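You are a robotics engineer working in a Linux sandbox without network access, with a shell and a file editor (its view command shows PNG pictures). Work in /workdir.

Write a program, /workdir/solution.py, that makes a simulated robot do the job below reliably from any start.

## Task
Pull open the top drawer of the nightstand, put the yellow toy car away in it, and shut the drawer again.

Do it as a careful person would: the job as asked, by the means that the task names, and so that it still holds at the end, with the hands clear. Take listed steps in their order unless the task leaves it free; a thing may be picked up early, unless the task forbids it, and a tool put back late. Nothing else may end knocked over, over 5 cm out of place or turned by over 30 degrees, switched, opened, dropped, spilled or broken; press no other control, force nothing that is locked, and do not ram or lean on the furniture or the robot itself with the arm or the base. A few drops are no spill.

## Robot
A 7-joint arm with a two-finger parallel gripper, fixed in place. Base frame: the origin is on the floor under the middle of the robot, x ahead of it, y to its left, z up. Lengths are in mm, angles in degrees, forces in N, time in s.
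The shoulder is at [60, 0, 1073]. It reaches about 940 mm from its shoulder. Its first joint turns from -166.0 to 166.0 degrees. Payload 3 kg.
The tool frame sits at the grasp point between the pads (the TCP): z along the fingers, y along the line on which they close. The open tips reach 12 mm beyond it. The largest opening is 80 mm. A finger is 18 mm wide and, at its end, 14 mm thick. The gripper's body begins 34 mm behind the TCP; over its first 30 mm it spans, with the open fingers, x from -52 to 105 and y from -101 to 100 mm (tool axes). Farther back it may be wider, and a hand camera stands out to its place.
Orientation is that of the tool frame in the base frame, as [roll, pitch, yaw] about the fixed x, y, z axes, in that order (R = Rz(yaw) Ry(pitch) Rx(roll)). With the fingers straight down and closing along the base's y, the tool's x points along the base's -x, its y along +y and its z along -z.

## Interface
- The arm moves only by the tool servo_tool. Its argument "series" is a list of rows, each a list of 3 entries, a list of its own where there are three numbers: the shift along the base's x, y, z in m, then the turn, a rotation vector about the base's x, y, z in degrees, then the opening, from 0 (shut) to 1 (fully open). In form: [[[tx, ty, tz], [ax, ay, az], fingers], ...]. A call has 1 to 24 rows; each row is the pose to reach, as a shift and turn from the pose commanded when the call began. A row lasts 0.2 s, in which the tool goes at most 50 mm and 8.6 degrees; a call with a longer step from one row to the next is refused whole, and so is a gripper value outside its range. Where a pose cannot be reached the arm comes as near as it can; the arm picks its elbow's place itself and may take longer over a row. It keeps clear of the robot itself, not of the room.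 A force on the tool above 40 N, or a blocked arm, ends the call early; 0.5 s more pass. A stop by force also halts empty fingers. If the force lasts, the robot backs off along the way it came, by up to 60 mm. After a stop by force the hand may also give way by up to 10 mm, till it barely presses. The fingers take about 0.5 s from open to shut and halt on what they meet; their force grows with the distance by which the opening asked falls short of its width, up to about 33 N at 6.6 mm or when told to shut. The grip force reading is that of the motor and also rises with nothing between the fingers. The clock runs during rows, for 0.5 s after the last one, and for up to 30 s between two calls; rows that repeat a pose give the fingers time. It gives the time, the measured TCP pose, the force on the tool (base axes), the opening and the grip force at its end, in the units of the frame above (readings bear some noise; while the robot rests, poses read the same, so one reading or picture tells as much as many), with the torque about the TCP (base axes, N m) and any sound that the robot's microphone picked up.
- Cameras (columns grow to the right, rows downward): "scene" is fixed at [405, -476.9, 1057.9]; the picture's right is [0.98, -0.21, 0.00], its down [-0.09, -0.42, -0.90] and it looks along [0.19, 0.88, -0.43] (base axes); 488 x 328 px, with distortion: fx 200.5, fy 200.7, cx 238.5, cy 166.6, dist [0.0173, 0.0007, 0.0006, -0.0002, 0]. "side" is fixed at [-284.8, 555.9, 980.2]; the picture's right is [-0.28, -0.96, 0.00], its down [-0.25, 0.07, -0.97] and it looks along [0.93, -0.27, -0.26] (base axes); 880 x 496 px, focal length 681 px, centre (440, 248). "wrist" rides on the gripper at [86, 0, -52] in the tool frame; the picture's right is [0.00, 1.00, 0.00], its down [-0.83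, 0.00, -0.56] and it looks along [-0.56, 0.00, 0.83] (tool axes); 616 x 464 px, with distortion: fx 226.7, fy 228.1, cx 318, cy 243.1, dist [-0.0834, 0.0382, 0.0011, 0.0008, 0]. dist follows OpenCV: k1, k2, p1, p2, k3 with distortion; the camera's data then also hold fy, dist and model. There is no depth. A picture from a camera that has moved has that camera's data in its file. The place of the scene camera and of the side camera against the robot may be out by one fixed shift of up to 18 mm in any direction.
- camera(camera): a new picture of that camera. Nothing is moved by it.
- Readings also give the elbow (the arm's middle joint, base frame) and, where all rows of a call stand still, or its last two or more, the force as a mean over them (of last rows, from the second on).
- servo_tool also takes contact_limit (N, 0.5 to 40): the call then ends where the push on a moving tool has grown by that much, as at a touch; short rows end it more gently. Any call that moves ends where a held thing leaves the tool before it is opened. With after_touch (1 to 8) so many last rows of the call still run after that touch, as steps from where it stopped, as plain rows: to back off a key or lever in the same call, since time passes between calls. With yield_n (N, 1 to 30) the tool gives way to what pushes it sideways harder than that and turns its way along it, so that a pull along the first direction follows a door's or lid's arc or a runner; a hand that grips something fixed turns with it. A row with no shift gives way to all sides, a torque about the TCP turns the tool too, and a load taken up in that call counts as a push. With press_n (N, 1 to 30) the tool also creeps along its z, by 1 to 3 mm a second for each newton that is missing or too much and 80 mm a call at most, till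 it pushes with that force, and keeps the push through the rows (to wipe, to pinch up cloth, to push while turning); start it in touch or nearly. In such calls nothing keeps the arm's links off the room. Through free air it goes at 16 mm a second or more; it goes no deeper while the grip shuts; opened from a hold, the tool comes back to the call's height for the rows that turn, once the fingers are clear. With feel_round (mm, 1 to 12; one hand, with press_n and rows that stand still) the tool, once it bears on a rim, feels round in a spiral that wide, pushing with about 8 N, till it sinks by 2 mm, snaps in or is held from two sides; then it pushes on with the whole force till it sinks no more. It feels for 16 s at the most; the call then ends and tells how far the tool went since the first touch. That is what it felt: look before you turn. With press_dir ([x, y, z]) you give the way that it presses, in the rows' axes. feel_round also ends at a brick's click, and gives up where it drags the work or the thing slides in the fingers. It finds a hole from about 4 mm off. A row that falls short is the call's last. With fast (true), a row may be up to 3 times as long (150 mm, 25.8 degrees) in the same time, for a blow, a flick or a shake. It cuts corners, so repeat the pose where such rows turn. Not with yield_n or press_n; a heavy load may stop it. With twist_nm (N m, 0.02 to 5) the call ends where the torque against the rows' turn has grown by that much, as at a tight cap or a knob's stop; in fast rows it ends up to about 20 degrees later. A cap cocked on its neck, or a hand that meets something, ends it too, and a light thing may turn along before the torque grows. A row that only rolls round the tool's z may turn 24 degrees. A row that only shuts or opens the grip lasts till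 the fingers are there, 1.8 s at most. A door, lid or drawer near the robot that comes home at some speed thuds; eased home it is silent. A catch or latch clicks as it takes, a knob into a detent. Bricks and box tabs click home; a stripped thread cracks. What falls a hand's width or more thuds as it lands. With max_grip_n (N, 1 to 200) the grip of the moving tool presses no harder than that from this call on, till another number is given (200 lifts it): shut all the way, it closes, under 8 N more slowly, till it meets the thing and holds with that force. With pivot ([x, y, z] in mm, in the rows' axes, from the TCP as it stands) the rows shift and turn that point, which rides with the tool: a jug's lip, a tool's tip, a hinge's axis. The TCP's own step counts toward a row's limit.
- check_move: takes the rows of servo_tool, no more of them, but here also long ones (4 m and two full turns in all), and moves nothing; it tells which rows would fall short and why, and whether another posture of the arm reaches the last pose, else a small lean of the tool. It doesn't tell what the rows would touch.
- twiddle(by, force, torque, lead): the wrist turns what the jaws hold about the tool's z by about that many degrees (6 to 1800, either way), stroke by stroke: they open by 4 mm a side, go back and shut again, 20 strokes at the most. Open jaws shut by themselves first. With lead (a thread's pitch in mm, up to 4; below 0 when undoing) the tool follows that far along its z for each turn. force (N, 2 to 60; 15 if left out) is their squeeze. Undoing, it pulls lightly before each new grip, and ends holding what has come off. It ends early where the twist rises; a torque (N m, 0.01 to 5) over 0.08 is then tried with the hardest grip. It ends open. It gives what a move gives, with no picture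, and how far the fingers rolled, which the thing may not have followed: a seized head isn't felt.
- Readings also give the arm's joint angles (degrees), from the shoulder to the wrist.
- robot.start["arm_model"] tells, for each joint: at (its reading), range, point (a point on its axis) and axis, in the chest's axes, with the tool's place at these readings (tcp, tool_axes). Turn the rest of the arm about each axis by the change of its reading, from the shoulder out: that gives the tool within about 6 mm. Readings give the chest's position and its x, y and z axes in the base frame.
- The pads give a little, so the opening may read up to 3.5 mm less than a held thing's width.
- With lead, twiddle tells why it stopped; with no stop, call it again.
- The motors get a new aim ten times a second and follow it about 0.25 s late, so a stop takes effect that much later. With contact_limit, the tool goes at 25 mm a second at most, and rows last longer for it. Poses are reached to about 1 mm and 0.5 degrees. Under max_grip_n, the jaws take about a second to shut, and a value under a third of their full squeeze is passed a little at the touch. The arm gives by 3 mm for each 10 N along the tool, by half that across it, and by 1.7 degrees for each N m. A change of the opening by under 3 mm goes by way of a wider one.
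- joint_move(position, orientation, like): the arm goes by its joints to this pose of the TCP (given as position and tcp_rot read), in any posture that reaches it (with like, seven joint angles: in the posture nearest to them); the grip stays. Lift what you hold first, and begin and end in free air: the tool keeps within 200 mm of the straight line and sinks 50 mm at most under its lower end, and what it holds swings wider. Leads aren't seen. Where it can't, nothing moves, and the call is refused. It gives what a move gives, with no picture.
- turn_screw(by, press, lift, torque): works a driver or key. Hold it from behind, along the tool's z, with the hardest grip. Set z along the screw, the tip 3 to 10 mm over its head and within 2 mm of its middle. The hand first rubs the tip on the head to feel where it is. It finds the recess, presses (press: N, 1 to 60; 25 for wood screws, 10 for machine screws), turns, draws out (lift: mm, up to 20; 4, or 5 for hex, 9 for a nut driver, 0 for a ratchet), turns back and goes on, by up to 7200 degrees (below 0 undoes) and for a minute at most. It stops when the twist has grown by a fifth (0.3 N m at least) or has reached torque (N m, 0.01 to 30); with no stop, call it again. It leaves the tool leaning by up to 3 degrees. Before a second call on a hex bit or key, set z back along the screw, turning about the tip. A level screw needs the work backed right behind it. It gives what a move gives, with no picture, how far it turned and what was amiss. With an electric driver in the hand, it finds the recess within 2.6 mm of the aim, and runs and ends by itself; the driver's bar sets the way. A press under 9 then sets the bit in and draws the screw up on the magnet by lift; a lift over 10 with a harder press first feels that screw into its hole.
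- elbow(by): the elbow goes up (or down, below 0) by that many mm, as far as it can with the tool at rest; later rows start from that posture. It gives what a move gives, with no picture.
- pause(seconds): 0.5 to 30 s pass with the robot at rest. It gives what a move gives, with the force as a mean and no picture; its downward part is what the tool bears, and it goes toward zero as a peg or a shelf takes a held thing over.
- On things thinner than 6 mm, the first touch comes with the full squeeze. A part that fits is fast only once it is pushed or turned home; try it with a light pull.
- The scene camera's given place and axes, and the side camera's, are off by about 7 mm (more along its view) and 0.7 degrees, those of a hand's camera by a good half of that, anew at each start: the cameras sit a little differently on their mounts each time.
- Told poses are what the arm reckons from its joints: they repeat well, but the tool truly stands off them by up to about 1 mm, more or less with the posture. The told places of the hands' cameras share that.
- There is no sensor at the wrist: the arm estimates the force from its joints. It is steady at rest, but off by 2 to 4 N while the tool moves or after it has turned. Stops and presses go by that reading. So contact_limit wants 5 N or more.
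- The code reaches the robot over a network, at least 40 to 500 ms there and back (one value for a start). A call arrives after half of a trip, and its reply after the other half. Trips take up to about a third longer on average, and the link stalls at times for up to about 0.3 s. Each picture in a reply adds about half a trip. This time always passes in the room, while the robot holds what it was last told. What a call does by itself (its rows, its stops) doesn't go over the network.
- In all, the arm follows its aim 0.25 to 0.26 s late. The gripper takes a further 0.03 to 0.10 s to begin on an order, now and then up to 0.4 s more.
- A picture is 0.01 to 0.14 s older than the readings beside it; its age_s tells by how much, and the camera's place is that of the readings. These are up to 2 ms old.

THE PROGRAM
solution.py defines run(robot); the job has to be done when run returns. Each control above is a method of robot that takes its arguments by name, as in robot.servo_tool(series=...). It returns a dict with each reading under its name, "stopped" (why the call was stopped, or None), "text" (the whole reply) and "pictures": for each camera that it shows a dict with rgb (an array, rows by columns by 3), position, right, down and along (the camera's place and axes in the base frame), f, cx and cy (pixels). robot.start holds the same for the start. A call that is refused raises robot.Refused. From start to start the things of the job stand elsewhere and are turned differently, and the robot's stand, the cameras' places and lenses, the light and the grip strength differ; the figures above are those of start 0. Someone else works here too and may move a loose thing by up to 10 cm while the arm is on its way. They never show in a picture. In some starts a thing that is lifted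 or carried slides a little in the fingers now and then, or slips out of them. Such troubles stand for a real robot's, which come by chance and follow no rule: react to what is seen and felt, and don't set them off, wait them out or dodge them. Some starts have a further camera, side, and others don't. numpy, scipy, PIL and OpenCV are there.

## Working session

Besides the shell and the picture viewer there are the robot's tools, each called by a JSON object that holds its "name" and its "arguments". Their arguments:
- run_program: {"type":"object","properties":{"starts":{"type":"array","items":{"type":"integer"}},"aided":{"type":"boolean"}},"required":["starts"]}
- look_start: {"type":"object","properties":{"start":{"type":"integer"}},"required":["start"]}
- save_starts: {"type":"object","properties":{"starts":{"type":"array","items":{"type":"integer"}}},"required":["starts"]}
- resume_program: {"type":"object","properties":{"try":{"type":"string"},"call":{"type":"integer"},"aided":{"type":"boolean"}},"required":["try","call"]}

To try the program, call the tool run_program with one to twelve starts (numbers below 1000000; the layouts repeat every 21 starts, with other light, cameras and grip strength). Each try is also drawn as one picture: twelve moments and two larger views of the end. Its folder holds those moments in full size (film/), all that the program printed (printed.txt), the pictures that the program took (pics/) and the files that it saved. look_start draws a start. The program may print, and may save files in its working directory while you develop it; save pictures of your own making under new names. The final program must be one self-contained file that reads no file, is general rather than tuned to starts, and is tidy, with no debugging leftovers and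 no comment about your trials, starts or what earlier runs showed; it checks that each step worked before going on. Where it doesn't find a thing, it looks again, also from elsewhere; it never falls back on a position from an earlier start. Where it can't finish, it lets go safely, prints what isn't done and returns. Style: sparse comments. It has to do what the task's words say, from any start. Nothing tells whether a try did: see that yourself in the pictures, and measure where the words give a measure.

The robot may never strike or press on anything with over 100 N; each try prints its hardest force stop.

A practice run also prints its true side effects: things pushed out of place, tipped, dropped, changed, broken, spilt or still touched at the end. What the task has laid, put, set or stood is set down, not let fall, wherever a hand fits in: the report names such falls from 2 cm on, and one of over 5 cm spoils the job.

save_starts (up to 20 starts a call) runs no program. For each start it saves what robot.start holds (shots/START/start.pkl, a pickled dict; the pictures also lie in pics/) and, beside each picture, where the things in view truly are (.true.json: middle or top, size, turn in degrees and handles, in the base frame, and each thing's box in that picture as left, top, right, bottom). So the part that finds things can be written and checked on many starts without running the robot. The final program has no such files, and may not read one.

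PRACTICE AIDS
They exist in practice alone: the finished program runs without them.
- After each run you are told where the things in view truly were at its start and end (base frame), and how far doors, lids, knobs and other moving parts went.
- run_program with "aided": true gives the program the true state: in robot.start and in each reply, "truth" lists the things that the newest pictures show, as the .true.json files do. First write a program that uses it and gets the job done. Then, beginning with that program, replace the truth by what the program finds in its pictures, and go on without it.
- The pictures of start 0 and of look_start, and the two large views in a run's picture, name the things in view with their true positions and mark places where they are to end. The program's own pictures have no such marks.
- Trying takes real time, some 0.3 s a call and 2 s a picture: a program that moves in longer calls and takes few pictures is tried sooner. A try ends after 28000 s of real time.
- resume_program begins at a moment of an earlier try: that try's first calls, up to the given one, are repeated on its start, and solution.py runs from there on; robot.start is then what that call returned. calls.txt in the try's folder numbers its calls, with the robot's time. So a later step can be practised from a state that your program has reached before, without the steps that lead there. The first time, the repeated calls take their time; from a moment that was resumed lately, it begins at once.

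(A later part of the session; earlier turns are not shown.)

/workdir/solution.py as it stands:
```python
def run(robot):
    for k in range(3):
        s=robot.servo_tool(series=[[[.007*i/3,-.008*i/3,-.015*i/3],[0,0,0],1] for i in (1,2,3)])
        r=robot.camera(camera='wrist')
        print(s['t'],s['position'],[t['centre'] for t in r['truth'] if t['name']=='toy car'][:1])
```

```bash
cd /workdir && ls . src dev runs && cat dev/build.sh && cat src/a_head.py src/b_room.py
```

```text
.:
__pycache__
dev
pics
runs
shots
solution.py
src
start0

dev:
ba.py
base.py
body.py
build.sh
c.png
c2.png
coarse.py
col.py
crop.py
e1.py
e2.py
e3.py
e4.py
e5.py
e6.py
ed.py
f1.py
f2.py
fake.py
g1.py
hook.py
kin.py
lamp.py
lg.sh
lib.py
m_scene.png
m_side.png
m_wrist.png
mont.py
mp.py
o1.py
o2.py
o3.py
o4.py
plate.py
reach.py
spy.py
summ.py
t1.py
y1.py
y2.py

runs:
003_start7
004_start20
005_start6
006_start12
007_start21
007_start22
007_start24
007_start28
007_start30
007_start35
007_start38
007_start39
008_start1
008_start12
009_start42
009_start45
009_start46
009_start49
009_start51
009_start59
010_start49
011_start49
012_start49
013_start49
014_start49

src:
a_head.py
b_room.py
c_arm.py
d_vision.py
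e_car.py
f_job.py
#!/bin/bash
cd /workdir
if [ "$1" = final ]; then cat src/[a-f]_*.py > solution.py; else cat src/[a-f]_*.py dev/hook.py dev/spy.py > solution.py; fi
python3 -m py_compile solution.py
"""Open the nightstand's top drawer, put the yellow toy car in it and shut it again.

Lengths are in mm and angles in degrees. The nightstand's frame has its origin on the floor
under the middle of the shut top handle: u points into the nightstand, v to the left, z up.
"""
from collections import namedtuple

import cv2
import numpy as np
from scipy import ndimage
from scipy.optimize import least_squares
from scipy.spatial.transform import Rotation

X, Y, Z = np.eye(3)

TOP, TOP_UNDER, TOP_FRONT, TOP_BACK, TOP_HALF = 691.0, 654.4, 16.5, 395.0, 276.7
FRONT, FRONT_THICKNESS, DRAWER_HALF = 28.3, 20.0, 184.8
GAP_HEIGHTS = (619.7, 465.1, 431.1, 280.1, 246.5, 93.0)
BAR_HEIGHTS = (542.0, 356.0, 170.0)
BAR_LENGTH = 168.0
DRAWER_FLOOR, SIDE_HEIGHT, INSIDE_HALF, INSIDE_BACK = 486.0, 595.0, 153.0, 340.0
CAR_LENGTH, CAR_WIDTH, CAR_HEIGHT = 72.0, 28.0, 20.0
MAX_OPENING, HANDLE_OPENING, CAR_OPENING, RELEASE_OPENING = 80.0, 40.0, 48.0, 40.0
FINGER_ROW = 295  # the hand fills the wrist picture below this row


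class Failed(Exception):
    pass


class Stopped(Failed):
    pass


def rot(axis, degrees):
    a = np.radians(degrees)
    k = np.array([[0, -axis[2], axis[1]], [axis[2], 0, -axis[0]], [-axis[1], axis[0], 0]])
    return np.eye(3) + np.sin(a) * k + (1 - np.cos(a)) * k @ k


def turn_between(start, end):
    return Rotation.from_matrix(end @ start.T).as_rotvec(degrees=True)


def heading(vector):
    return np.degrees(np.arctan2(vector[1], vector[0]))


def asin(value):
    return np.degrees(np.arcsin(np.clip(value, -1, 1)))


def beyond(value, limit):
    return np.maximum(value - limit, 0)


def tool_axes(azimuth, pitch, camera_ahead):
    """Fingers toward azimuth, pitched down from level, closing horizontally."""
    level = np.column_stack([Z, -Y, X] if camera_ahead else [-Z, Y, X])
    return rot(Z, azimuth) @ rot(Y, pitch) @ level


# ---------------------------------------------------------------- room and clearances

def box(u, v, z, margin):
    return [np.mean(u), np.mean(v), np.mean(z), np.ptp(u) / 2, np.ptp(v) / 2, np.ptp(z) / 2, 0, margin]


def turned_box(middle, size, z, yaw, margin):
    return [*middle[:2], np.mean(z), size[0] / 2, size[1] / 2, np.ptp(z) / 2, yaw, margin]


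ROBOT_STAND = [box((-330, 150), (-118, 118), (678, 742), 12), box((-100, 135), (-95, 95), (0, 1000), 10)]
KEEP_OUT = {
    "top": box((TOP_FRONT, TOP_BACK), (-TOP_HALF, TOP_HALF), (TOP_UNDER, TOP), 0.5),
    "body": box((FRONT, TOP_BACK), (-270, 270), (0, TOP_UNDER), 1),
    "book": turned_box((193, -33), (220, 280), (TOP, 735), -65, 3),
    "box": turned_box((208, -4), (140, 224), (735, 835), -65, 6),
    "white car": turned_box((100, -93), (72, 30), (735, 755), 118, 8),
    "cap": box((50, 320), (70, 290), (TOP, 880), 10),
    "clock": box((338, 395), (-265, -120), (TOP, 890), 8),
    "lamp": box((204, 224), (39, 59), (1135, 2000), 170),
    "wall": box((380, 900), (-2000, 2000), (0, 2000), 10),
    "bed": box((-1700, 400), (-1500, -385), (0, 680), 15),
    "pillows": box((-1700, 400), (-1500, -435), (0, 920), 15),
    "cushion": box((-400, 100), (-1500, -560), (0, 1000), 15),
    "chair": box((-350, 400), (390, 1200), (0, 1000), 15),
}


def box_distances(points, boxes):
    d = points[:, None] - boxes[:, :3]
    c, s = np.cos(np.radians(boxes[:, 6])), np.sin(np.radians(boxes[:, 6]))
    local = np.stack([c * d[..., 0] + s * d[..., 1], c * d[..., 1] - s * d[..., 0], d[..., 2]], -1)
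    out = np.abs(local) - boxes[:, 3:6]
    return np.linalg.norm(np.maximum(out, 0), axis=-1) + np.minimum(out.max(-1), 0) - boxes[:, 7]


class Nightstand:
    def __init__(self, x, y, yaw):
        self.origin = np.array([x, y, 0.0])
        self.yaw = yaw
        self.axes = rot(Z, yaw)
        self.inward = self.axes[:, 0]

    def to_base(self, points):
        return np.asarray(points, float) @ self.axes.T + self.origin

    def to_local(self, points):
        return (np.asarray(points, float) - self.origin) @ self.axes

    def handle(self, out):
        return self.to_base([-out, 0, BAR_HEIGHTS[0]])

    def obstacles(self, out, contents=(), with_handle=True):
        """Boxes in the base frame, with the drawer pulled out by `out`."""
        face, height = FRONT - out, GAP_HEIGHTS[1::-1]
        boxes = [
            *KEEP_OUT.values(), *contents,
            box((face, face + FRONT_THICKNESS), (-DRAWER_HALF, DRAWER_HALF), height, 5),
            box((face, FRONT), (-DRAWER_HALF, -INSIDE_HALF), (height[0], SIDE_HEIGHT), 5),
            box((face, FRONT), (INSIDE_HALF, DRAWER_HALF), (height[0], SIDE_HEIGHT), 5),
            box((-10, FRONT), (-85, 85), (0, BAR_HEIGHTS[1] + 10), 8),
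        ]
        if with_handle:
            boxes.append(box((-out - 10, face), (-85, 85), (BAR_HEIGHTS[0] - 10, BAR_HEIGHTS[0] + 10), 3))
        boxes = np.array(boxes, float)
        boxes[:, :3] = self.to_base(boxes[:, :3])
        boxes[:, 6] += self.yaw
        return np.vstack([boxes, ROBOT_STAND])


def hand_spheres():
    """Spheres (x, y, z, radius) in the tool frame, and how each moves with the opening."""
    body = [(x, y, -40, 6.5) for x in (-12, 12) for y in np.linspace(-94, 94, 31)]
    body += [(0, y, z, 24) for y in np.linspace(-77, 77, 11) for z in (-58, -82)]
    body += [(x, y, z, 12) for x in (-11, 11) for y in (-89, 89) for z in (-56, -74, -92)]
    body += [(-47, y, z, 6) for y in (-10, 0, 10) for z in (-48, -60, -72)]
    body += [(90, 0, -63, 20), (60, 0, -80, 12), (0, 62, -122, 34), (0, -62, -122, 34)]
    body += [(0, 0, -130, 48), (0, 0, -165, 50), (0, 0, -200, 52), (0, 0, -240, 56)]
    finger = [(x, y, z, 3.3) for x in (-6, 6) for y in (3, 11) for z in (0, 9)]
    finger += [(x, y, z, 5) for x in (-6, 6) for y, z in ((13, -10), (20, -24))]
    fingers = [(x, side * y, z, r) for side in (-1, 1) for x, y, z, r in finger]
    spheres = np.array(body + fingers, float)
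    spread = np.zeros_like(spheres)
    spread[len(body):, 1] = np.sign(spheres[len(body):, 1]) / 2
    return spheres, spread


HAND, HAND_SPREAD = hand_spheres()
# back along the forearm from the wrist, sideways along the sixth axis, radius
FOREARM = np.array([(0, 0, 58), (0, 78, 54), (90, 85, 42), (160, 55, 48), (230, 0, 60), (330, 0, 66)], float)
```

```bash
cd /workdir && cat src/c_arm.py
```

```text
# ---------------------------------------------------------------- arm

NO_LOAD = np.zeros((0, 4))


class Arm:
    def __init__(self, robot):
        self.robot = robot
        self.state = robot.start
        self.opening = MAX_OPENING
        self.load = NO_LOAD
        model, chest = robot.start["arm_model"], np.array(robot.start["chest position"])
        self.zero = np.array(model["at"])
        self.low, self.high = np.array(model["range"]).T
        self.points = np.array(model["point"]) + chest
        self.joint_axes = np.array([a / np.linalg.norm(a) for a in model["axis"]])
        self.zero_tcp = np.array(model["tcp"]) + chest
        self.zero_axes = Rotation.from_matrix(np.transpose(model["tool_axes"])).as_matrix()
        self.shoulder = self.points[0]

    @property
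    def tcp(self):
        return np.array(self.state["position"], float)

    @property
    def axes(self):
        return Rotation.from_euler("xyz", self.state["tcp_rot"], degrees=True).as_matrix()

    @property
    def joints(self):
        return np.array(self.state["joint angles"], float)

    @property
    def width(self):
        return self.state["width"]

    def forward(self, joints):
        """TCP, tool axes, and a point on and the direction of each joint's axis."""
        turn, shift, points, axes = np.eye(3), np.zeros(3), [], []
        for point, axis, angle in zip(self.points, self.joint_axes, joints - self.zero):
            points.append(turn @ point + shift)
            axes.append(turn @ axis)
            turn = turn @ rot(axis, angle)
            shift = points[-1] - turn @ point
        return turn @ self.zero_tcp + shift, turn @ self.zero_axes, points, axes

    def clearances(self, joints, boxes, opening):
        """TCP, tool axes and the room left between the arm and each box."""
        tcp, axes, points, pivots = self.forward(joints)
        hand = np.vstack([HAND + HAND_SPREAD * opening, self.load])
        forearm = points[5] - FOREARM[:, :1] * pivots[4] + FOREARM[:, 1:2] * pivots[5]
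        centres = np.vstack([hand[:, :3] @ axes.T + tcp, forearm])
        radii = np.r_[hand[:, 3], FOREARM[:, 2]]
        return tcp, axes, (box_distances(centres, boxes) - radii[:, None]).min(0)

    def solve(self, residual, seeds):
        """Joint angles (of one or several postures in a row) with the least residual, and its cost."""
        count = len(seeds[0]) // 7
        low, high = np.tile(self.low + 0.5, count), np.tile(self.high - 0.5, count)
        fits = [least_squares(residual, np.clip(seed, low + 1, high - 1), bounds=(low, high),
                              x_scale=10, ftol=1e-4, max_nfev=70) for seed in seeds]
        best = min(fits, key=lambda fit: fit.cost)
        return best.x, best.cost

    def strain(self, joints):
        """Residuals that keep the elbow up and the joints off their ends."""
        near_end = beyond(np.maximum(self.low - joints, joints - self.high), -8)
        return np.r_[joints[2] * 0.04, near_end * 0.15]

    def posture(self, tcp, axes, boxes, seed, room=25):
        """A posture close to the given pose that leaves room around the arm."""
        def residual(joints):
            at, turned, clear = self.clearances(joints, boxes, max(self.opening, HANDLE_OPENING))
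            return np.r_[(at - tcp) * 0.15, turn_between(turned, axes) * 0.2, beyond(room, clear) * weight,
                         (joints - seed) * 0.015, self.strain(joints)]
        joints = seed
        for weight in (0, 0.7):
            joints = self.solve(residual, [joints])[0]
        return joints

    def route(self, goal, boxes, room):
        """Waypoints in joint space that lead to goal clear of the boxes."""
        start = self.joints
        ends = [(q, self.clearances(q, boxes, self.opening)) for q in (start, goal)]

        def free(a, b):
            for q in np.linspace(a, b, int(np.abs(b - a).max() / 2) + 3)[1:]:
                needed = np.min([clear - 1.5 + 0.3 * np.abs(q - end).max() for end, (_, _, clear) in ends], axis=0)
                if (self.clearances(q, boxes, self.opening)[2] < np.minimum(needed, room)).any():
                    return False
            return True

        if free(start, goal):
            return [goal]
        rng = np.random.default_rng(0)
        vias = start + (goal - start) * rng.uniform(0, 1, (400, 1))
        spread = np.minimum([15, 25, 8, 25, 30, 25, 30], 2 + 0.3 * np.abs(goal - start).max())
        vias += rng.normal(size=(400, 7)) * rng.uniform(0.1, 1, (400, 1)) * spread

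        def detour(via):
            tcp = self.forward(via)[0]
            return sum(np.linalg.norm(via - q) + 0.3 * np.linalg.norm(tcp - at) for q, (at, _, _) in ends)

        for via in sorted(np.clip(vias, self.low + 2, self.high - 2), key=detour):
            if free(via, start) and free(via, goal):
                return [via, goal]
        if room > 4:
            return self.route(goal, boxes, room / 2)
        raise Failed("there is no clear way for the arm")

    def travel(self, goal, boxes):
        if self.clearances(goal, boxes, self.opening)[2].min() < -1:
            raise Failed("there is no room for the arm")
        room = np.clip(0.35 * np.abs(goal - self.joints)[:6].max(), 4, 60)
        for waypoint in self.route(goal, boxes, room):
            steps = int(np.ceil((np.abs(waypoint - self.joints) / [50, 40, 50, 50, 60, 60, 100]).max()))
            for joints in np.linspace(self.joints, waypoint, steps + 1)[1:]:
                tcp, axes = self.forward(joints)[:2]
                self.state = self.robot.joint_move(
                    position=tcp.tolist(), like=joints.tolist(),
                    orientation=Rotation.from_matrix(axes).as_euler("xyz", degrees=True).tolist())
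                if self.state["stopped"]:
                    raise Stopped("the arm was stopped on its way")

    def shift(self, shift, turn=np.zeros(3), step=20, **options):
        """Straight move in rows of `step` mm. Returns why it was stopped, or None."""
        count = int(max(np.linalg.norm(shift) / step, np.linalg.norm(turn) / 6)) + 1
        for done in range(0, count, 24):
            rows = [[(shift * k / count / 1000).tolist(), (turn * k / count).tolist(), self.opening / MAX_OPENING]
                    for k in range(1, min(count - done, 24) + 1)]
            self.state = self.robot.servo_tool(series=rows, **options)
            if self.state["stopped"]:
                break
        return self.state["stopped"]

    def move(self, tcp, axes, **options):
        return self.shift(tcp - self.tcp, turn_between(self.axes, axes), **options)

    def fingers(self, opening, **options):
        self.opening = opening
        self.state = self.robot.servo_tool(series=[[[0, 0, 0], [0, 0, 0], opening / MAX_OPENING]] * 2, **options)

    def picture(self, camera="wrist"):
        return self.robot.camera(camera=camera)["pictures"][camera]
```

```bash
cd /workdir && cat src/f_job.py
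```

```text
# ---------------------------------------------------------------- the job

PULL, PUSH_PAST = 245.0, 4.0
HOVER, LIFT = 45.0, 30.0


class Job:
    def __init__(self, robot):
        self.arm = Arm(robot)
        self.cameras = robot.start["pictures"]
        self.stand = None
        self.mount = np.zeros(6)
        self.views = []
        self.out = 0.0
        self.contents = []
        self.handle_grip = None

    def boxes(self):
        return self.stand.obstacles(self.out, self.contents)

    def look(self):
        return remounted(self.arm.picture(), self.mount)

    def go(self, local, azimuth, pitch, camera_ahead=False):
        tcp = self.stand.to_base(local)
        seed = [heading(tcp - self.arm.shoulder), 30, 0, 110, 0, 35, -170 if camera_ahead else 0]
        axes = tool_axes(self.stand.yaw + azimuth, pitch, camera_ahead)
        self.arm.travel(self.arm.posture(tcp, axes, self.boxes(), seed), self.boxes())

    def refine(self):
        self.views.append(self.arm.picture())
        self.stand, self.mount, share = fit_front(self.stand, self.mount, self.views)
        return share

    def find_nightstand(self):
        arm = self.arm
        votes = sum(tolerant_votes(picture, name == "wrist") for name, picture in self.cameras.items())

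        def best():
            cell = np.unravel_index(votes.argmax(), votes.shape)
            yaw = SEARCH_YAW[cell[0]]
            x, y, _ = rot(Z, yaw) @ [SEARCH_U[cell[2] * POOL + 1], SEARCH_V[cell[1] * POOL + 1], 0]
            self.stand = Nightstand(x, y, yaw)
            return cell

        best()
        azimuth = heading(self.stand.origin - arm.shoulder)
        for azimuth in (azimuth, 0, 45, -45, 90, -90):
            arm.travel(np.array([azimuth, -18, 0, 140, 0, 48, 0], float), np.array(ROBOT_STAND))
            latest = tolerant_votes(arm.picture(), True)
            votes = votes + latest
            if latest[best()] > max(0.45, 0.8 * latest.max()):
                break
        else:
            raise Failed("the nightstand was not found")
        for side in (1, -1):
            self.go((-180, side * 70, 770), -side * 15, 80)
            self.views.append(arm.picture())
            votes = votes + 2 * tolerant_votes(self.views[-1], True)
        best()
        self.stand, self.mount, share = fit_front(self.stand, self.mount, self.views)
        if share < 0.5:
            raise Failed("the drawer fronts were not made out")

    def plan_handle(self):
        """Postures that hold the bar the same way with the drawer shut and pulled out."""
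        arm, stand = self.arm, self.stand
        shut, pulled = stand.obstacles(-PUSH_PAST, with_handle=False), stand.obstacles(PULL, with_handle=False)

        def residual(both):
            tcp, axes, clear = arm.clearances(both[:7], shut, HANDLE_OPENING)
            end, end_axes, end_clear = arm.clearances(both[7:], pulled, HANDLE_OPENING)
            off, (_, closing, along) = (tcp - stand.handle(-PUSH_PAST)) @ stand.axes, axes.T @ stand.axes
            pitch = np.degrees(np.arctan2(-along[2], along[0]))
            depth = off @ rot(Y, pitch)[:, 0]
            return np.r_[closing[1] * 300, off @ closing * 3, (depth - 1) * 0.8, off[1] * 0.06,
                         beyond(abs(off[1]), 24), (pitch - 10) * 0.1, along[1] * 2,
                         (end - tcp + stand.inward * PULL + axes[:, 2] * 35) * 0.5, turn_between(axes, end_axes),
                         beyond(6, clear), beyond(15, end_clear) * 0.3, arm.strain(both[:7]), arm.strain(both[7:])]

        azimuth = heading(stand.origin - arm.shoulder)
        seeds = [[azimuth - side * 15, 85, 0, 70, side * 145, 55, roll, azimuth - side * 25, 78, 0, 115, side * 135, 85, roll]
                 for side in (-1, 1) for roll in (-90, 90)]
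        both, cost = arm.solve(residual, seeds if self.handle_grip is None else [self.handle_grip.ravel()])
        if cost > 60:
            raise Failed("the handle is out of reach")
        self.handle_grip = both.reshape(2, 7)

    def handle_pose(self, out):
        tcp, axes = self.arm.forward(self.handle_grip[0])[:2]
        return tcp - self.stand.inward * (out + PUSH_PAST), axes

    def hand_out(self):
        return (self.handle_pose(0)[0] - self.arm.tcp) @ self.stand.inward

    def face_handle(self, out, back):
        """Bring the hand in front of where the handle is when pulled out by `out`."""
        arm, (shut, pulled) = self.arm, self.handle_grip
        tcp, axes = self.handle_pose(out)
        seed = shut + (pulled - shut) * (out + back) / (PULL + 35)
        arm.travel(arm.posture(tcp - axes[:, 2] * back, axes, self.boxes(), seed, room=8), self.boxes())
        return tcp, axes

    def grip_handle(self):
        arm = self.arm
        for _ in range(3):
            tcp, axes = self.face_handle(self.out, 35)
            if not arm.move(tcp, axes, step=5, contact_limit=12):
                arm.fingers(0)
                if self.holds_handle():
                    return
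                arm.fingers(HANDLE_OPENING)
            arm.shift(-axes[:, 2] * 35)
            if not self.out:
                self.refine()
                self.plan_handle()
        raise Failed("the handle could not be gripped")

    def holds_handle(self):
        return 6 < self.arm.width < 16

    def leave_handle(self):
        arm = self.arm
        arm.fingers(HANDLE_OPENING)
        self.out = self.hand_out()
        arm.shift(-arm.axes[:, 2] * 35)

    def open_drawer(self):
        self.arm.fingers(HANDLE_OPENING)
        self.plan_handle()
        self.face_handle(75, 35)
        self.refine()
        self.plan_handle()
        self.grip_handle()
        self.arm.shift(-self.stand.inward * 12, step=3)
        self.arm.shift(-self.stand.inward * (PULL - 12), step=10)
        held = self.holds_handle()
        self.leave_handle()
        if not held or self.out < PULL - 25:
            raise Failed("the drawer did not come out far enough")

    def shut_drawer(self):
        arm, inward = self.arm, self.stand.inward
        self.contents = []
        arm.fingers(HANDLE_OPENING)
        self.grip_handle()
        for length, step in ((12, 3), (self.out - 27, 9.5), (12, 2), (3 + PUSH_PAST, 0.4)):
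            if arm.shift(inward * length, step=step):
                break
        held, left = self.holds_handle(), self.hand_out()
        self.leave_handle()
        self.out = max(left, 0)
        if not held or left > 2.5:
            raise Failed("the drawer did not go all the way in")
        self.face_handle(75, 35)

    def drawer_area(self):
        return (FRONT + FRONT_THICKNESS + 4 - self.out, INSIDE_BACK - 4 - self.out), (4 - INSIDE_HALF, INSIDE_HALF - 4)

    def view_drawer(self):
        self.go((90 - self.out, 0, 780), 0, 62, camera_ahead=True)
        return self.look()

    def car_in_drawer(self, picture):
        return locate_car(picture, self.stand, *self.drawer_area(), DRAWER_FLOOR)

    def car_on_top(self, picture):
        return locate_car(picture, self.stand, (TOP_FRONT - 30, TOP_BACK), (-TOP_HALF - 30, TOP_HALF + 30), TOP)

    def find_car(self):
        for spot in ((120, -220), (230, -220), (40, -120), (30, 80)):
            spot = np.array([*spot, TOP + 175])
            azimuth = heading(self.stand.to_base(spot) - self.arm.shoulder) - self.stand.yaw
            self.go(spot - rot(Z, azimuth) @ X * 90, azimuth, 56, camera_ahead=True)
            car = self.car_on_top(self.look())
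            if car:
                return car
        raise Failed("the yellow car was not found")

    def reach_for(self, residual, car):
        """The best posture, preferring the present one, and its worst shortfall."""
        azimuth = heading(car.middle - self.arm.shoulder)
        near = self.arm.solve(residual, [self.arm.joints])
        other = self.arm.solve(residual, [[azimuth, 72, swivel, 55, 0, 32, roll]
                                          for swivel, roll in ((15, -200), (0, -160), (0, -100), (0, 95))])
        joints = near[0] if near[1] < other[1] + 0.5 else other[0]
        return joints, np.abs(residual(joints)).max()

    def plan_grasp(self, car):
        """A posture with the pads at the car's sides."""
        arm, boxes, across = self.arm, self.boxes(), np.cross(Z, car.along)

        def residual(joints):
            tcp, axes, clear = arm.clearances(joints, boxes, CAR_OPENING)
            off = tcp + axes @ [-4 * axes[2, 0], 0, 6] - car.middle
            return np.r_[asin(axes[:, 1] @ car.along) * 0.3, asin(axes[2, 1]) * 0.4, (asin(axes[2, 0]) - 14) * 0.09,
                         off @ car.along * 0.25, off @ across, off[2], beyond(0, clear) * 4,
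                         beyond(38, joints[3]) * 0.3, arm.strain(joints)]
        return self.reach_for(residual, car)

    def plan_press(self, car):
        """A posture with one fingertip on the car's roof."""
        arm, boxes = self.arm, self.boxes()

        def with_finger(side):
            def residual(joints):
                tcp, axes, clear = arm.clearances(joints, boxes, MAX_OPENING)
                tip = tcp + axes @ [-6, side * (MAX_OPENING / 2 + 5), 9] - Z * 3
                return np.r_[tip - car.middle - Z * CAR_HEIGHT / 2, asin(axes[2, 1]) * 0.3, (asin(axes[2, 0]) - 20) * 0.07,
                             beyond(4, clear) * 2, beyond(40, joints[3]) * 0.2, arm.strain(joints)]
            return self.reach_for(residual, car)

        joints, shortfall = min(map(with_finger, (-1, 1)), key=lambda plan: plan[1])
        if shortfall > 4:
            raise Failed("the car is out of reach")
        return joints

    def plan_slide(self, car):
        """The shift that brings the car nearest to the arm, keeping it off the edges and the things around."""
        spheres, things = car_spheres(car), self.boxes()[1:]
        wheels = car.middle + (spheres[[0, 1, -2, -1], :3] - car.middle) * 0.8

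        def room(shift):
            u, v, _ = self.stand.to_local(wheels + shift).T
            return np.array([box_distances(spheres[:, :3] + shift, things).min() - CAR_HEIGHT / 2 - 4,
                             u.min() - TOP_FRONT - 22, TOP_HALF - np.abs(v).max() - 22])

        needed = np.minimum(room(np.zeros(3)), 0)
        shifts = [rot(Z, angle) @ X * length for angle in range(0, 360, 3) for length in (15, 30, 45, 60)]
        shifts = [s for s in shifts if all((room(s * part) >= needed).all() for part in (0.25, 0.5, 0.75, 1))]
        if not shifts:
            raise Failed("the car is hemmed in")
        return min(shifts, key=lambda s: np.linalg.norm(car.middle + s - self.arm.shoulder))

    def draw_nearer(self, car, tcp, axes):
        """Slide the car toward the arm under a fingertip."""
        arm, slide = self.arm, self.plan_slide(car)
        if not arm.move(tcp + Z * 8, axes, step=5, contact_limit=10):
            touched = arm.move(tcp - Z * 6, axes, step=1, contact_limit=5)
            if touched and abs(arm.tcp[2] - tcp[2]) < 4:
                arm.shift(slide, step=3)
        arm.shift(Z * 8, step=2)
        arm.shift(Z * (HOVER - 8) - axes[:, 0] * 20)

    def grasp(self, car, tcp, axes):
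        arm = self.arm
        if not (arm.move(tcp + Z * 24, axes, step=5, contact_limit=10) or arm.move(tcp, axes, step=4, contact_limit=8)):
            arm.fingers(CAR_WIDTH + 6)
            arm.fingers(0)
            if self.holds_car():
                arm.load = car_spheres(car)
                arm.load[:, :3] = (arm.load[:, :3] - arm.tcp) @ arm.axes
                return True
            arm.fingers(CAR_OPENING)
        arm.move(tcp + Z * HOVER, axes)
        return False

    def holds_car(self):
        return self.arm.opening == 0 and 10 < self.arm.width < CAR_WIDTH + 6

    def pick_car(self):
        arm, car = self.arm, self.find_car()
        for _ in range(16):
            joints, shortfall = self.plan_grasp(car)
            in_reach = shortfall < (2.3 if arm.opening == CAR_OPENING else 1.9)
            joints, opening = (joints, CAR_OPENING) if in_reach else (self.plan_press(car), MAX_OPENING)
            tcp, axes = arm.forward(joints)[:2]
            if opening != arm.opening:
                arm.fingers(opening)
            hover = arm.posture(tcp + Z * HOVER - axes[:, 0] * 20, axes, self.boxes(), joints, room=8)
            ready = np.linalg.norm(arm.forward(hover)[0] - arm.tcp) < 15 and np.abs(hover - arm.joints).max() < 15
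            if not ready:
                arm.travel(hover, self.boxes())
            seen = self.car_on_top(self.look())
            if ready and seen and np.linalg.norm(seen.middle - car.middle) < 3 and abs(seen.along @ car.along) > 0.99:
                if not in_reach:
                    self.draw_nearer(car, tcp, axes)
                elif self.grasp(car, tcp, axes):
                    return
                seen = self.car_on_top(self.look())
            car = seen or self.find_car()
        raise Failed("the car could not be picked up")

    def plan_carry(self):
        """Postures that take the held car low over the top and down to just above the drawer's floor."""
        arm, stand, boxes = self.arm, self.stand, self.boxes()
        start, up, middle = arm.joints, arm.axes[2], arm.load[:, :3].mean(0)
        area, all_the_way_down = self.drawer_area(), boxes + [0, 0, -100, 0, 0, 100, 0, 0]

        def resting(joints):
            tcp, axes, clear = arm.clearances(joints, all_the_way_down, RELEASE_OPENING)
            outside = np.abs(stand.to_local(tcp)[:2] - np.mean(area, 1)) - np.ptp(area, 1) / 2
            lowest = tcp[2] + (arm.load[:, :3] @ axes[2] - arm.load[:, 3]).min()
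            return np.r_[lowest - DRAWER_FLOOR, (axes @ up)[:2] * 8, beyond(10, clear) * 0.7,
                         beyond(outside, -20), joints[4] * 0.015, arm.strain(joints)]

        seeds = [arm.posture(stand.to_base([u - self.out, 0, DRAWER_FLOOR + 15]), tool_axes(stand.yaw + azimuth, 80, True),
                             boxes, [start[0], 75, 0, 90, 0, 8, -170], room=-np.inf)
                 for u in (110, 180) for azimuth in (-42, 42)]
        end, cost = arm.solve(resting, seeds)
        if cost > 40:
            raise Failed("there is no room for the car in the drawer")
        u, v, z = stand.to_local(arm.tcp + arm.axes @ middle) + Z * LIFT
        tcp, axes = arm.forward(end)[:2]
        place = stand.to_local(tcp + axes @ middle)
        corners = np.array([(u, v, z), (min(u, 60), v, z), (38, np.clip(v, -110, 110), z),
                            (place[0] - 25, place[1], z)])
        marks = [corners[0]]
        for corner in corners[1:]:
            marks.extend(np.linspace(marks[-1], corner, round(np.linalg.norm(corner - marks[-1]) / 50) + 1)[1:])
        path = [start]
        for mark in marks:
            path.append(arm.posture(stand.to_base(mark) - arm.axes @ middle, arm.axes, boxes, path[-1], room=10))
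        for offset in ((-25, 0, z - place[2]), (-15, 0, 100), (0, 0, 25)):
            path.append(arm.posture(tcp + stand.axes @ offset, axes, boxes, end, room=10))
        return path[1:], tcp, axes

    def put_down(self):
        arm = self.arm
        path, tcp, axes = self.plan_carry()
        if arm.shift(Z * 15, step=4):
            raise Stopped("the car was not lifted")
        for joints in path:
            arm.travel(joints, self.boxes())
            if not self.holds_car():
                raise Stopped("the car slipped")
        arm.move(tcp - Z * 3, axes, step=2, contact_limit=6)
        arm.fingers(CAR_WIDTH + 3)
        arm.fingers(RELEASE_OPENING)
        arm.load = NO_LOAD
        for joints in path[:-4:-1]:
            arm.travel(joints, self.boxes())

    def put_car_away(self):
        self.contents = drawer_contents(self.view_drawer(), self.stand, *self.drawer_area())
        for _ in range(5):
            self.pick_car()
            try:
                self.put_down()
            except Stopped:
                if self.holds_car():
                    raise
                self.arm.load = NO_LOAD
            if self.car_in_drawer(self.view_drawer()):
                return
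        raise Failed("the car did not stay in the fingers")


def run(robot):
    job = Job(robot)
    job.find_nightstand()
    job.open_drawer()
    job.put_car_away()
    job.shut_drawer()
```

```bash
cd /workdir && cat src/d_vision.py src/e_car.py
```

```text
# ---------------------------------------------------------------- cameras

def project(picture, points):
    d = np.asarray(points, float) - picture["position"]
    depth = d @ picture["along"]
    safe = np.maximum(depth, 1e-3)
    x, y = np.clip(d @ picture["right"] / safe, -3, 3), np.clip(d @ picture["down"] / safe, -3, 3)
    k1, k2, p1, p2, k3 = picture.get("dist", np.zeros(5))
    r2 = np.minimum(x * x + y * y, 3.5)
    gain = 1 + k1 * r2 + k2 * r2 ** 2 + k3 * r2 ** 3
    column = picture["f"] * (x * gain + 2 * p1 * x * y + p2 * (r2 + 2 * x * x)) + picture["cx"]
    row = picture.get("fy", picture["f"]) * (y * gain + p1 * (r2 + 2 * y * y) + 2 * p2 * x * y) + picture["cy"]
    return np.stack([column, row], -1), depth


def in_view(picture, pixels, depth):
    rows, columns = picture["rgb"].shape[:2]
    return (depth > 20) & (pixels > 5).all(-1) & (pixels < [columns - 6, rows - 6]).all(-1)


def remounted(picture, mount):
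    """The picture with its camera shifted and turned (in its own axes) by the mount's error."""
    axes = np.column_stack([picture["right"], picture["down"], picture["along"]])
    right, down, along = (axes @ Rotation.from_rotvec(mount[3:], degrees=True).as_matrix()).T
    return dict(picture, position=picture["position"] + axes @ mount[:3], right=right, down=down, along=along)


def log_grey(picture):
    return np.log(picture["rgb"].astype(np.float32).mean(2) + 8)


# ---------------------------------------------------------------- finding the nightstand

CELL, POOL = 3.0, 3
SEARCH_YAW, SEARCH_V, SEARCH_U = np.arange(-135, 135, 1.5), np.arange(-801, 801, CELL), np.arange(351, 999, CELL)


def front_votes(picture, lift=0.0):
    """How well each pose (yaw, v, u) explains the dark drawer gaps and the bright handle bars."""
    grey = log_grey(picture)
    ridge = cv2.GaussianBlur(grey, (0, 0), 0.7) - cv2.GaussianBlur(grey, (0, 0), 2.0)
    ridge = np.clip(ridge / np.sqrt(cv2.GaussianBlur(ridge ** 2, (0, 0), 5) + 0.008 ** 2), -2, 2)
    knots = np.arange(-1100, 1101, 8 * CELL)
    xs, ys = np.meshgrid(knots, knots)
    corner = knots[0] - 3.5 * CELL

    def from_above(heights):
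        total = 0
        for z in heights:
            pixels, depth = project(picture, np.stack([xs, ys, np.full_like(xs, z + lift)], -1))
            pixels[depth < 50] = np.nan
            pixels = cv2.resize(pixels.astype(np.float32), None, fx=8, fy=8)
            total = total + cv2.remap(ridge, np.nan_to_num(pixels, nan=-9), None, cv2.INTER_LINEAR)
        return total / len(heights)

    def support(response):
        return np.sqrt(np.maximum(response + 0.1, 0))

    maps = np.dstack([from_above(GAP_HEIGHTS[:5]), from_above(BAR_HEIGHTS),
                      from_above(np.r_[470:620:15, 285:430:15, 100:245:30])])
    half, votes = round(DRAWER_HALF / CELL), []
    for yaw in SEARCH_YAW:
        turn = rot(Z, yaw)[:2, :2]
        warp = np.c_[turn, (turn @ [SEARCH_U[0], SEARCH_V[0]] - corner) / CELL]
        level, bars, upright = cv2.split(cv2.warpAffine(
            maps, warp, (len(SEARCH_U), len(SEARCH_V)), flags=cv2.INTER_LINEAR | cv2.WARP_INVERSE_MAP))
        gaps = support(-cv2.blur(level, (1, 2 * half)))
        gaps *= support(-(np.roll(upright, half, 0) + np.roll(upright, -half, 0)) / 2)
        bars = cv2.dilate(cv2.blur(bars, (1, round(BAR_LENGTH / CELL))), np.ones((1, 3)))
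        score = np.roll(gaps, -round(FRONT / CELL), 1) * support(bars)
        eye_u, eye_v = picture["position"][:2] @ turn
        score *= SEARCH_U - eye_u > 80 + 0.25 * np.abs(SEARCH_V[:, None] - eye_v)  # not seen edge-on
        votes.append(cv2.dilate(score, np.ones((POOL, POOL)))[1::POOL, 1::POOL].copy())
    return np.array(votes)


def tolerant_votes(picture, on_wrist):
    if on_wrist:
        votes = front_votes(picture)
        return 0.8 * ndimage.maximum_filter(votes, 3) + 0.2 * votes
    votes = np.max([front_votes(picture, lift) for lift in (-14, 0, 14)], axis=0)
    return 0.9 * ndimage.maximum_filter(votes, (5, 9, 9)) + 0.1 * votes


def front_lines():
    """Points on the front's lines, their directions, and whether each is a dark gap or an edge."""
    lines = [((FRONT, -175, z), (FRONT, 175, z), 16, True) for z in GAP_HEIGHTS[:5]]
    lines += [((TOP_FRONT, -270, z), (TOP_FRONT, 270, z), 20, False) for z in (TOP, TOP_UNDER)]
    for side in (-1, 1):
        for upper, lower in zip(GAP_HEIGHTS[::2], GAP_HEIGHTS[1::2]):
            lines.append(((FRONT, side * DRAWER_HALF, upper - 8), (FRONT, side * DRAWER_HALF, lower + 8), 10, True))
        lines.append(((TOP_FRONT + 10, side * TOP_HALF, TOP), (TOP_FRONT + 200, side * TOP_HALF, TOP), 10, False))
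    points = np.vstack([np.linspace(a, b, n) for a, b, n, _ in lines])
    directions = np.vstack([[np.sign(np.subtract(b, a))] * n for a, b, n, _ in lines])
    return points, directions, np.concatenate([[gap] * n for _, _, n, gap in lines])


def trace_lines(picture, points, directions, is_gap, reach):
    """The nearest line pixel within `reach` of each point, the line's normal there, and a weight."""
    pixels, depth = project(picture, points)
    along = project(picture, points + directions)[0] - pixels
    along /= np.linalg.norm(along, axis=1, keepdims=True) + 1e-9
    normal = along[:, ::-1] * [1, -1]
    offsets = np.arange(-reach - 4, reach + 4.01, 0.25)
    grid = (pixels[:, None, None] + offsets[:, None, None] * normal[:, None, None]
            + np.arange(-3.0, 4.0)[:, None] * along[:, None, None])
    profile = ndimage.map_coordinates(log_grey(picture), [grid[..., 1], grid[..., 0]], order=1, mode="nearest").mean(2)
    valley = ndimage.gaussian_filter1d(profile - profile.mean(1, keepdims=True), 4, order=2) * 16
    edge = np.abs(ndimage.gaussian_filter1d(profile, 4, order=1)) * 4
    response, offsets = np.where(is_gap[:, None], valley, edge)[:, 16:-16], offsets[16:-16]
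    peak, strength = response.argmax(1), response.max(1)
    seen = in_view(picture, pixels, depth) & (pixels[:, 1] < FINGER_ROW)
    found = seen & (peak > 0) & (peak < len(offsets) - 1) & (strength > 0.008)
    return pixels + normal * offsets[peak, None], normal, np.minimum(strength / 0.03, 1) * found, seen


def fit_front(stand, mount, pictures):
    """Refine the nightstand's pose and the wrist camera's mount. Also gives the share of gaps that fit."""
    points, directions, is_gap = front_lines()
    values = np.r_[stand.origin[:2], stand.yaw, mount]

    def misses(values):
        placed = Nightstand(*values[:3]).to_base(points)
        return np.array([((project(remounted(picture, values[3:]), placed)[0] - pixels) * normal).sum(1)
                         for picture, (pixels, normal, _, _) in zip(pictures, traces)])

    for reach in (6, 4, 3, 2, 2):
        stand = Nightstand(*values[:3])
        traces = [trace_lines(remounted(picture, values[3:]), stand.to_base(points), directions @ stand.axes.T,
                              is_gap, reach) for picture in pictures]
        weights = np.array([trace[2] for trace in traces])
        values = least_squares(lambda v: np.r_[(misses(v) * weights).ravel(), v[3:6] / 5, v[6:] / 0.6],
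                               values, loss="soft_l1", f_scale=0.3).x
    seen = np.array([trace[3] for trace in traces]) & is_gap
    fitting = (np.abs(misses(values)) < 1) & (weights > 0) & seen
    return Nightstand(*values[:3]), values[3:], fitting.sum() / max(seen.sum(), 1)


# ---------------------------------------------------------------- finding the car and room for it

Car = namedtuple("Car", "middle along")


def yellowness(picture, stand, u, v, z):
    """A map of the level z with one cell a mm; its rows run along u and its columns along v."""
    us, vs = np.meshgrid(np.arange(*u), np.arange(*v), indexing="ij")
    pixels, depth = project(picture, stand.to_base(np.stack([us, vs, np.full(us.shape, z)], -1)))
    rgb = cv2.GaussianBlur(picture["rgb"].astype(np.float32), (0, 0), 0.8)
    red, green, blue = cv2.split(cv2.remap(rgb, pixels.astype(np.float32), None, cv2.INTER_LINEAR))
    return (green - blue) / (green + blue + 10) * (green > 0.55 * red) * in_view(picture, pixels, depth)


def blobs(mask, corner, bridge):
    """Middle, direction, size and area of each patch in a map, the largest first."""
    disc = cv2.getStructuringElement(cv2.MORPH_ELLIPSE, (bridge, bridge))
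    mask = cv2.morphologyEx(ndimage.binary_opening(mask).astype(np.uint8), cv2.MORPH_CLOSE, disc)
    labels, count = ndimage.label(mask)
    found = []
    for label in range(1, count + 1):
        cells = np.argwhere(labels == label) + corner
        if len(cells) > 80:
            axes = np.linalg.eigh(np.cov(cells.T))[1][:, ::-1]
            low, high = np.percentile(cells @ axes, [0.5, 99.5], axis=0)
            found.append((axes @ (low + high) / 2, axes[:, 0], high - low, len(cells)))
    return sorted(found, key=lambda blob: -blob[3])


def locate_car(picture, stand, u, v, surface):
    z = surface + CAR_HEIGHT / 2
    yellow = yellowness(picture, stand, u, v, z)
    peak, ground = cv2.GaussianBlur(yellow, (0, 0), 2.5).max(), max(np.median(yellow), 0.12)
    if peak < max(0.35, ground + 0.15):
        return None
    for middle, along, size, area in blobs(yellow > (peak + ground) / 2, (u[0], v[0]), 15):
        if 0.85 * CAR_LENGTH < size[0] < 1.3 * CAR_LENGTH and size[1] < 1.6 * CAR_WIDTH and area > 500:
            return Car(stand.to_base([*middle, z]), stand.axes @ [*along, 0])
    return None


def drawer_contents(picture, stand, u, v):
    """Boxes around all that differs from the drawer's pale wooden floor."""
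    yellow = cv2.GaussianBlur(yellowness(picture, stand, u, v, DRAWER_FLOOR + 12), (0, 0), 1.5)
    return [turned_box(middle, size, (DRAWER_FLOOR, DRAWER_FLOOR + min(size[1], 45)), heading(along), 0)
            for middle, along, size, _ in blobs(yellow < np.median(yellow) - 0.11, (u[0], v[0]), 7)]


def car_spheres(car):
    radius = CAR_HEIGHT / 2
    across = np.cross(Z, car.along) * (CAR_WIDTH / 2 - radius)
    along = car.along * (CAR_LENGTH / 2 - radius + 2)
    return np.array([[*(car.middle + a * along + b * across), radius] for a in np.linspace(-1, 1, 5) for b in (-1, 1)])
```

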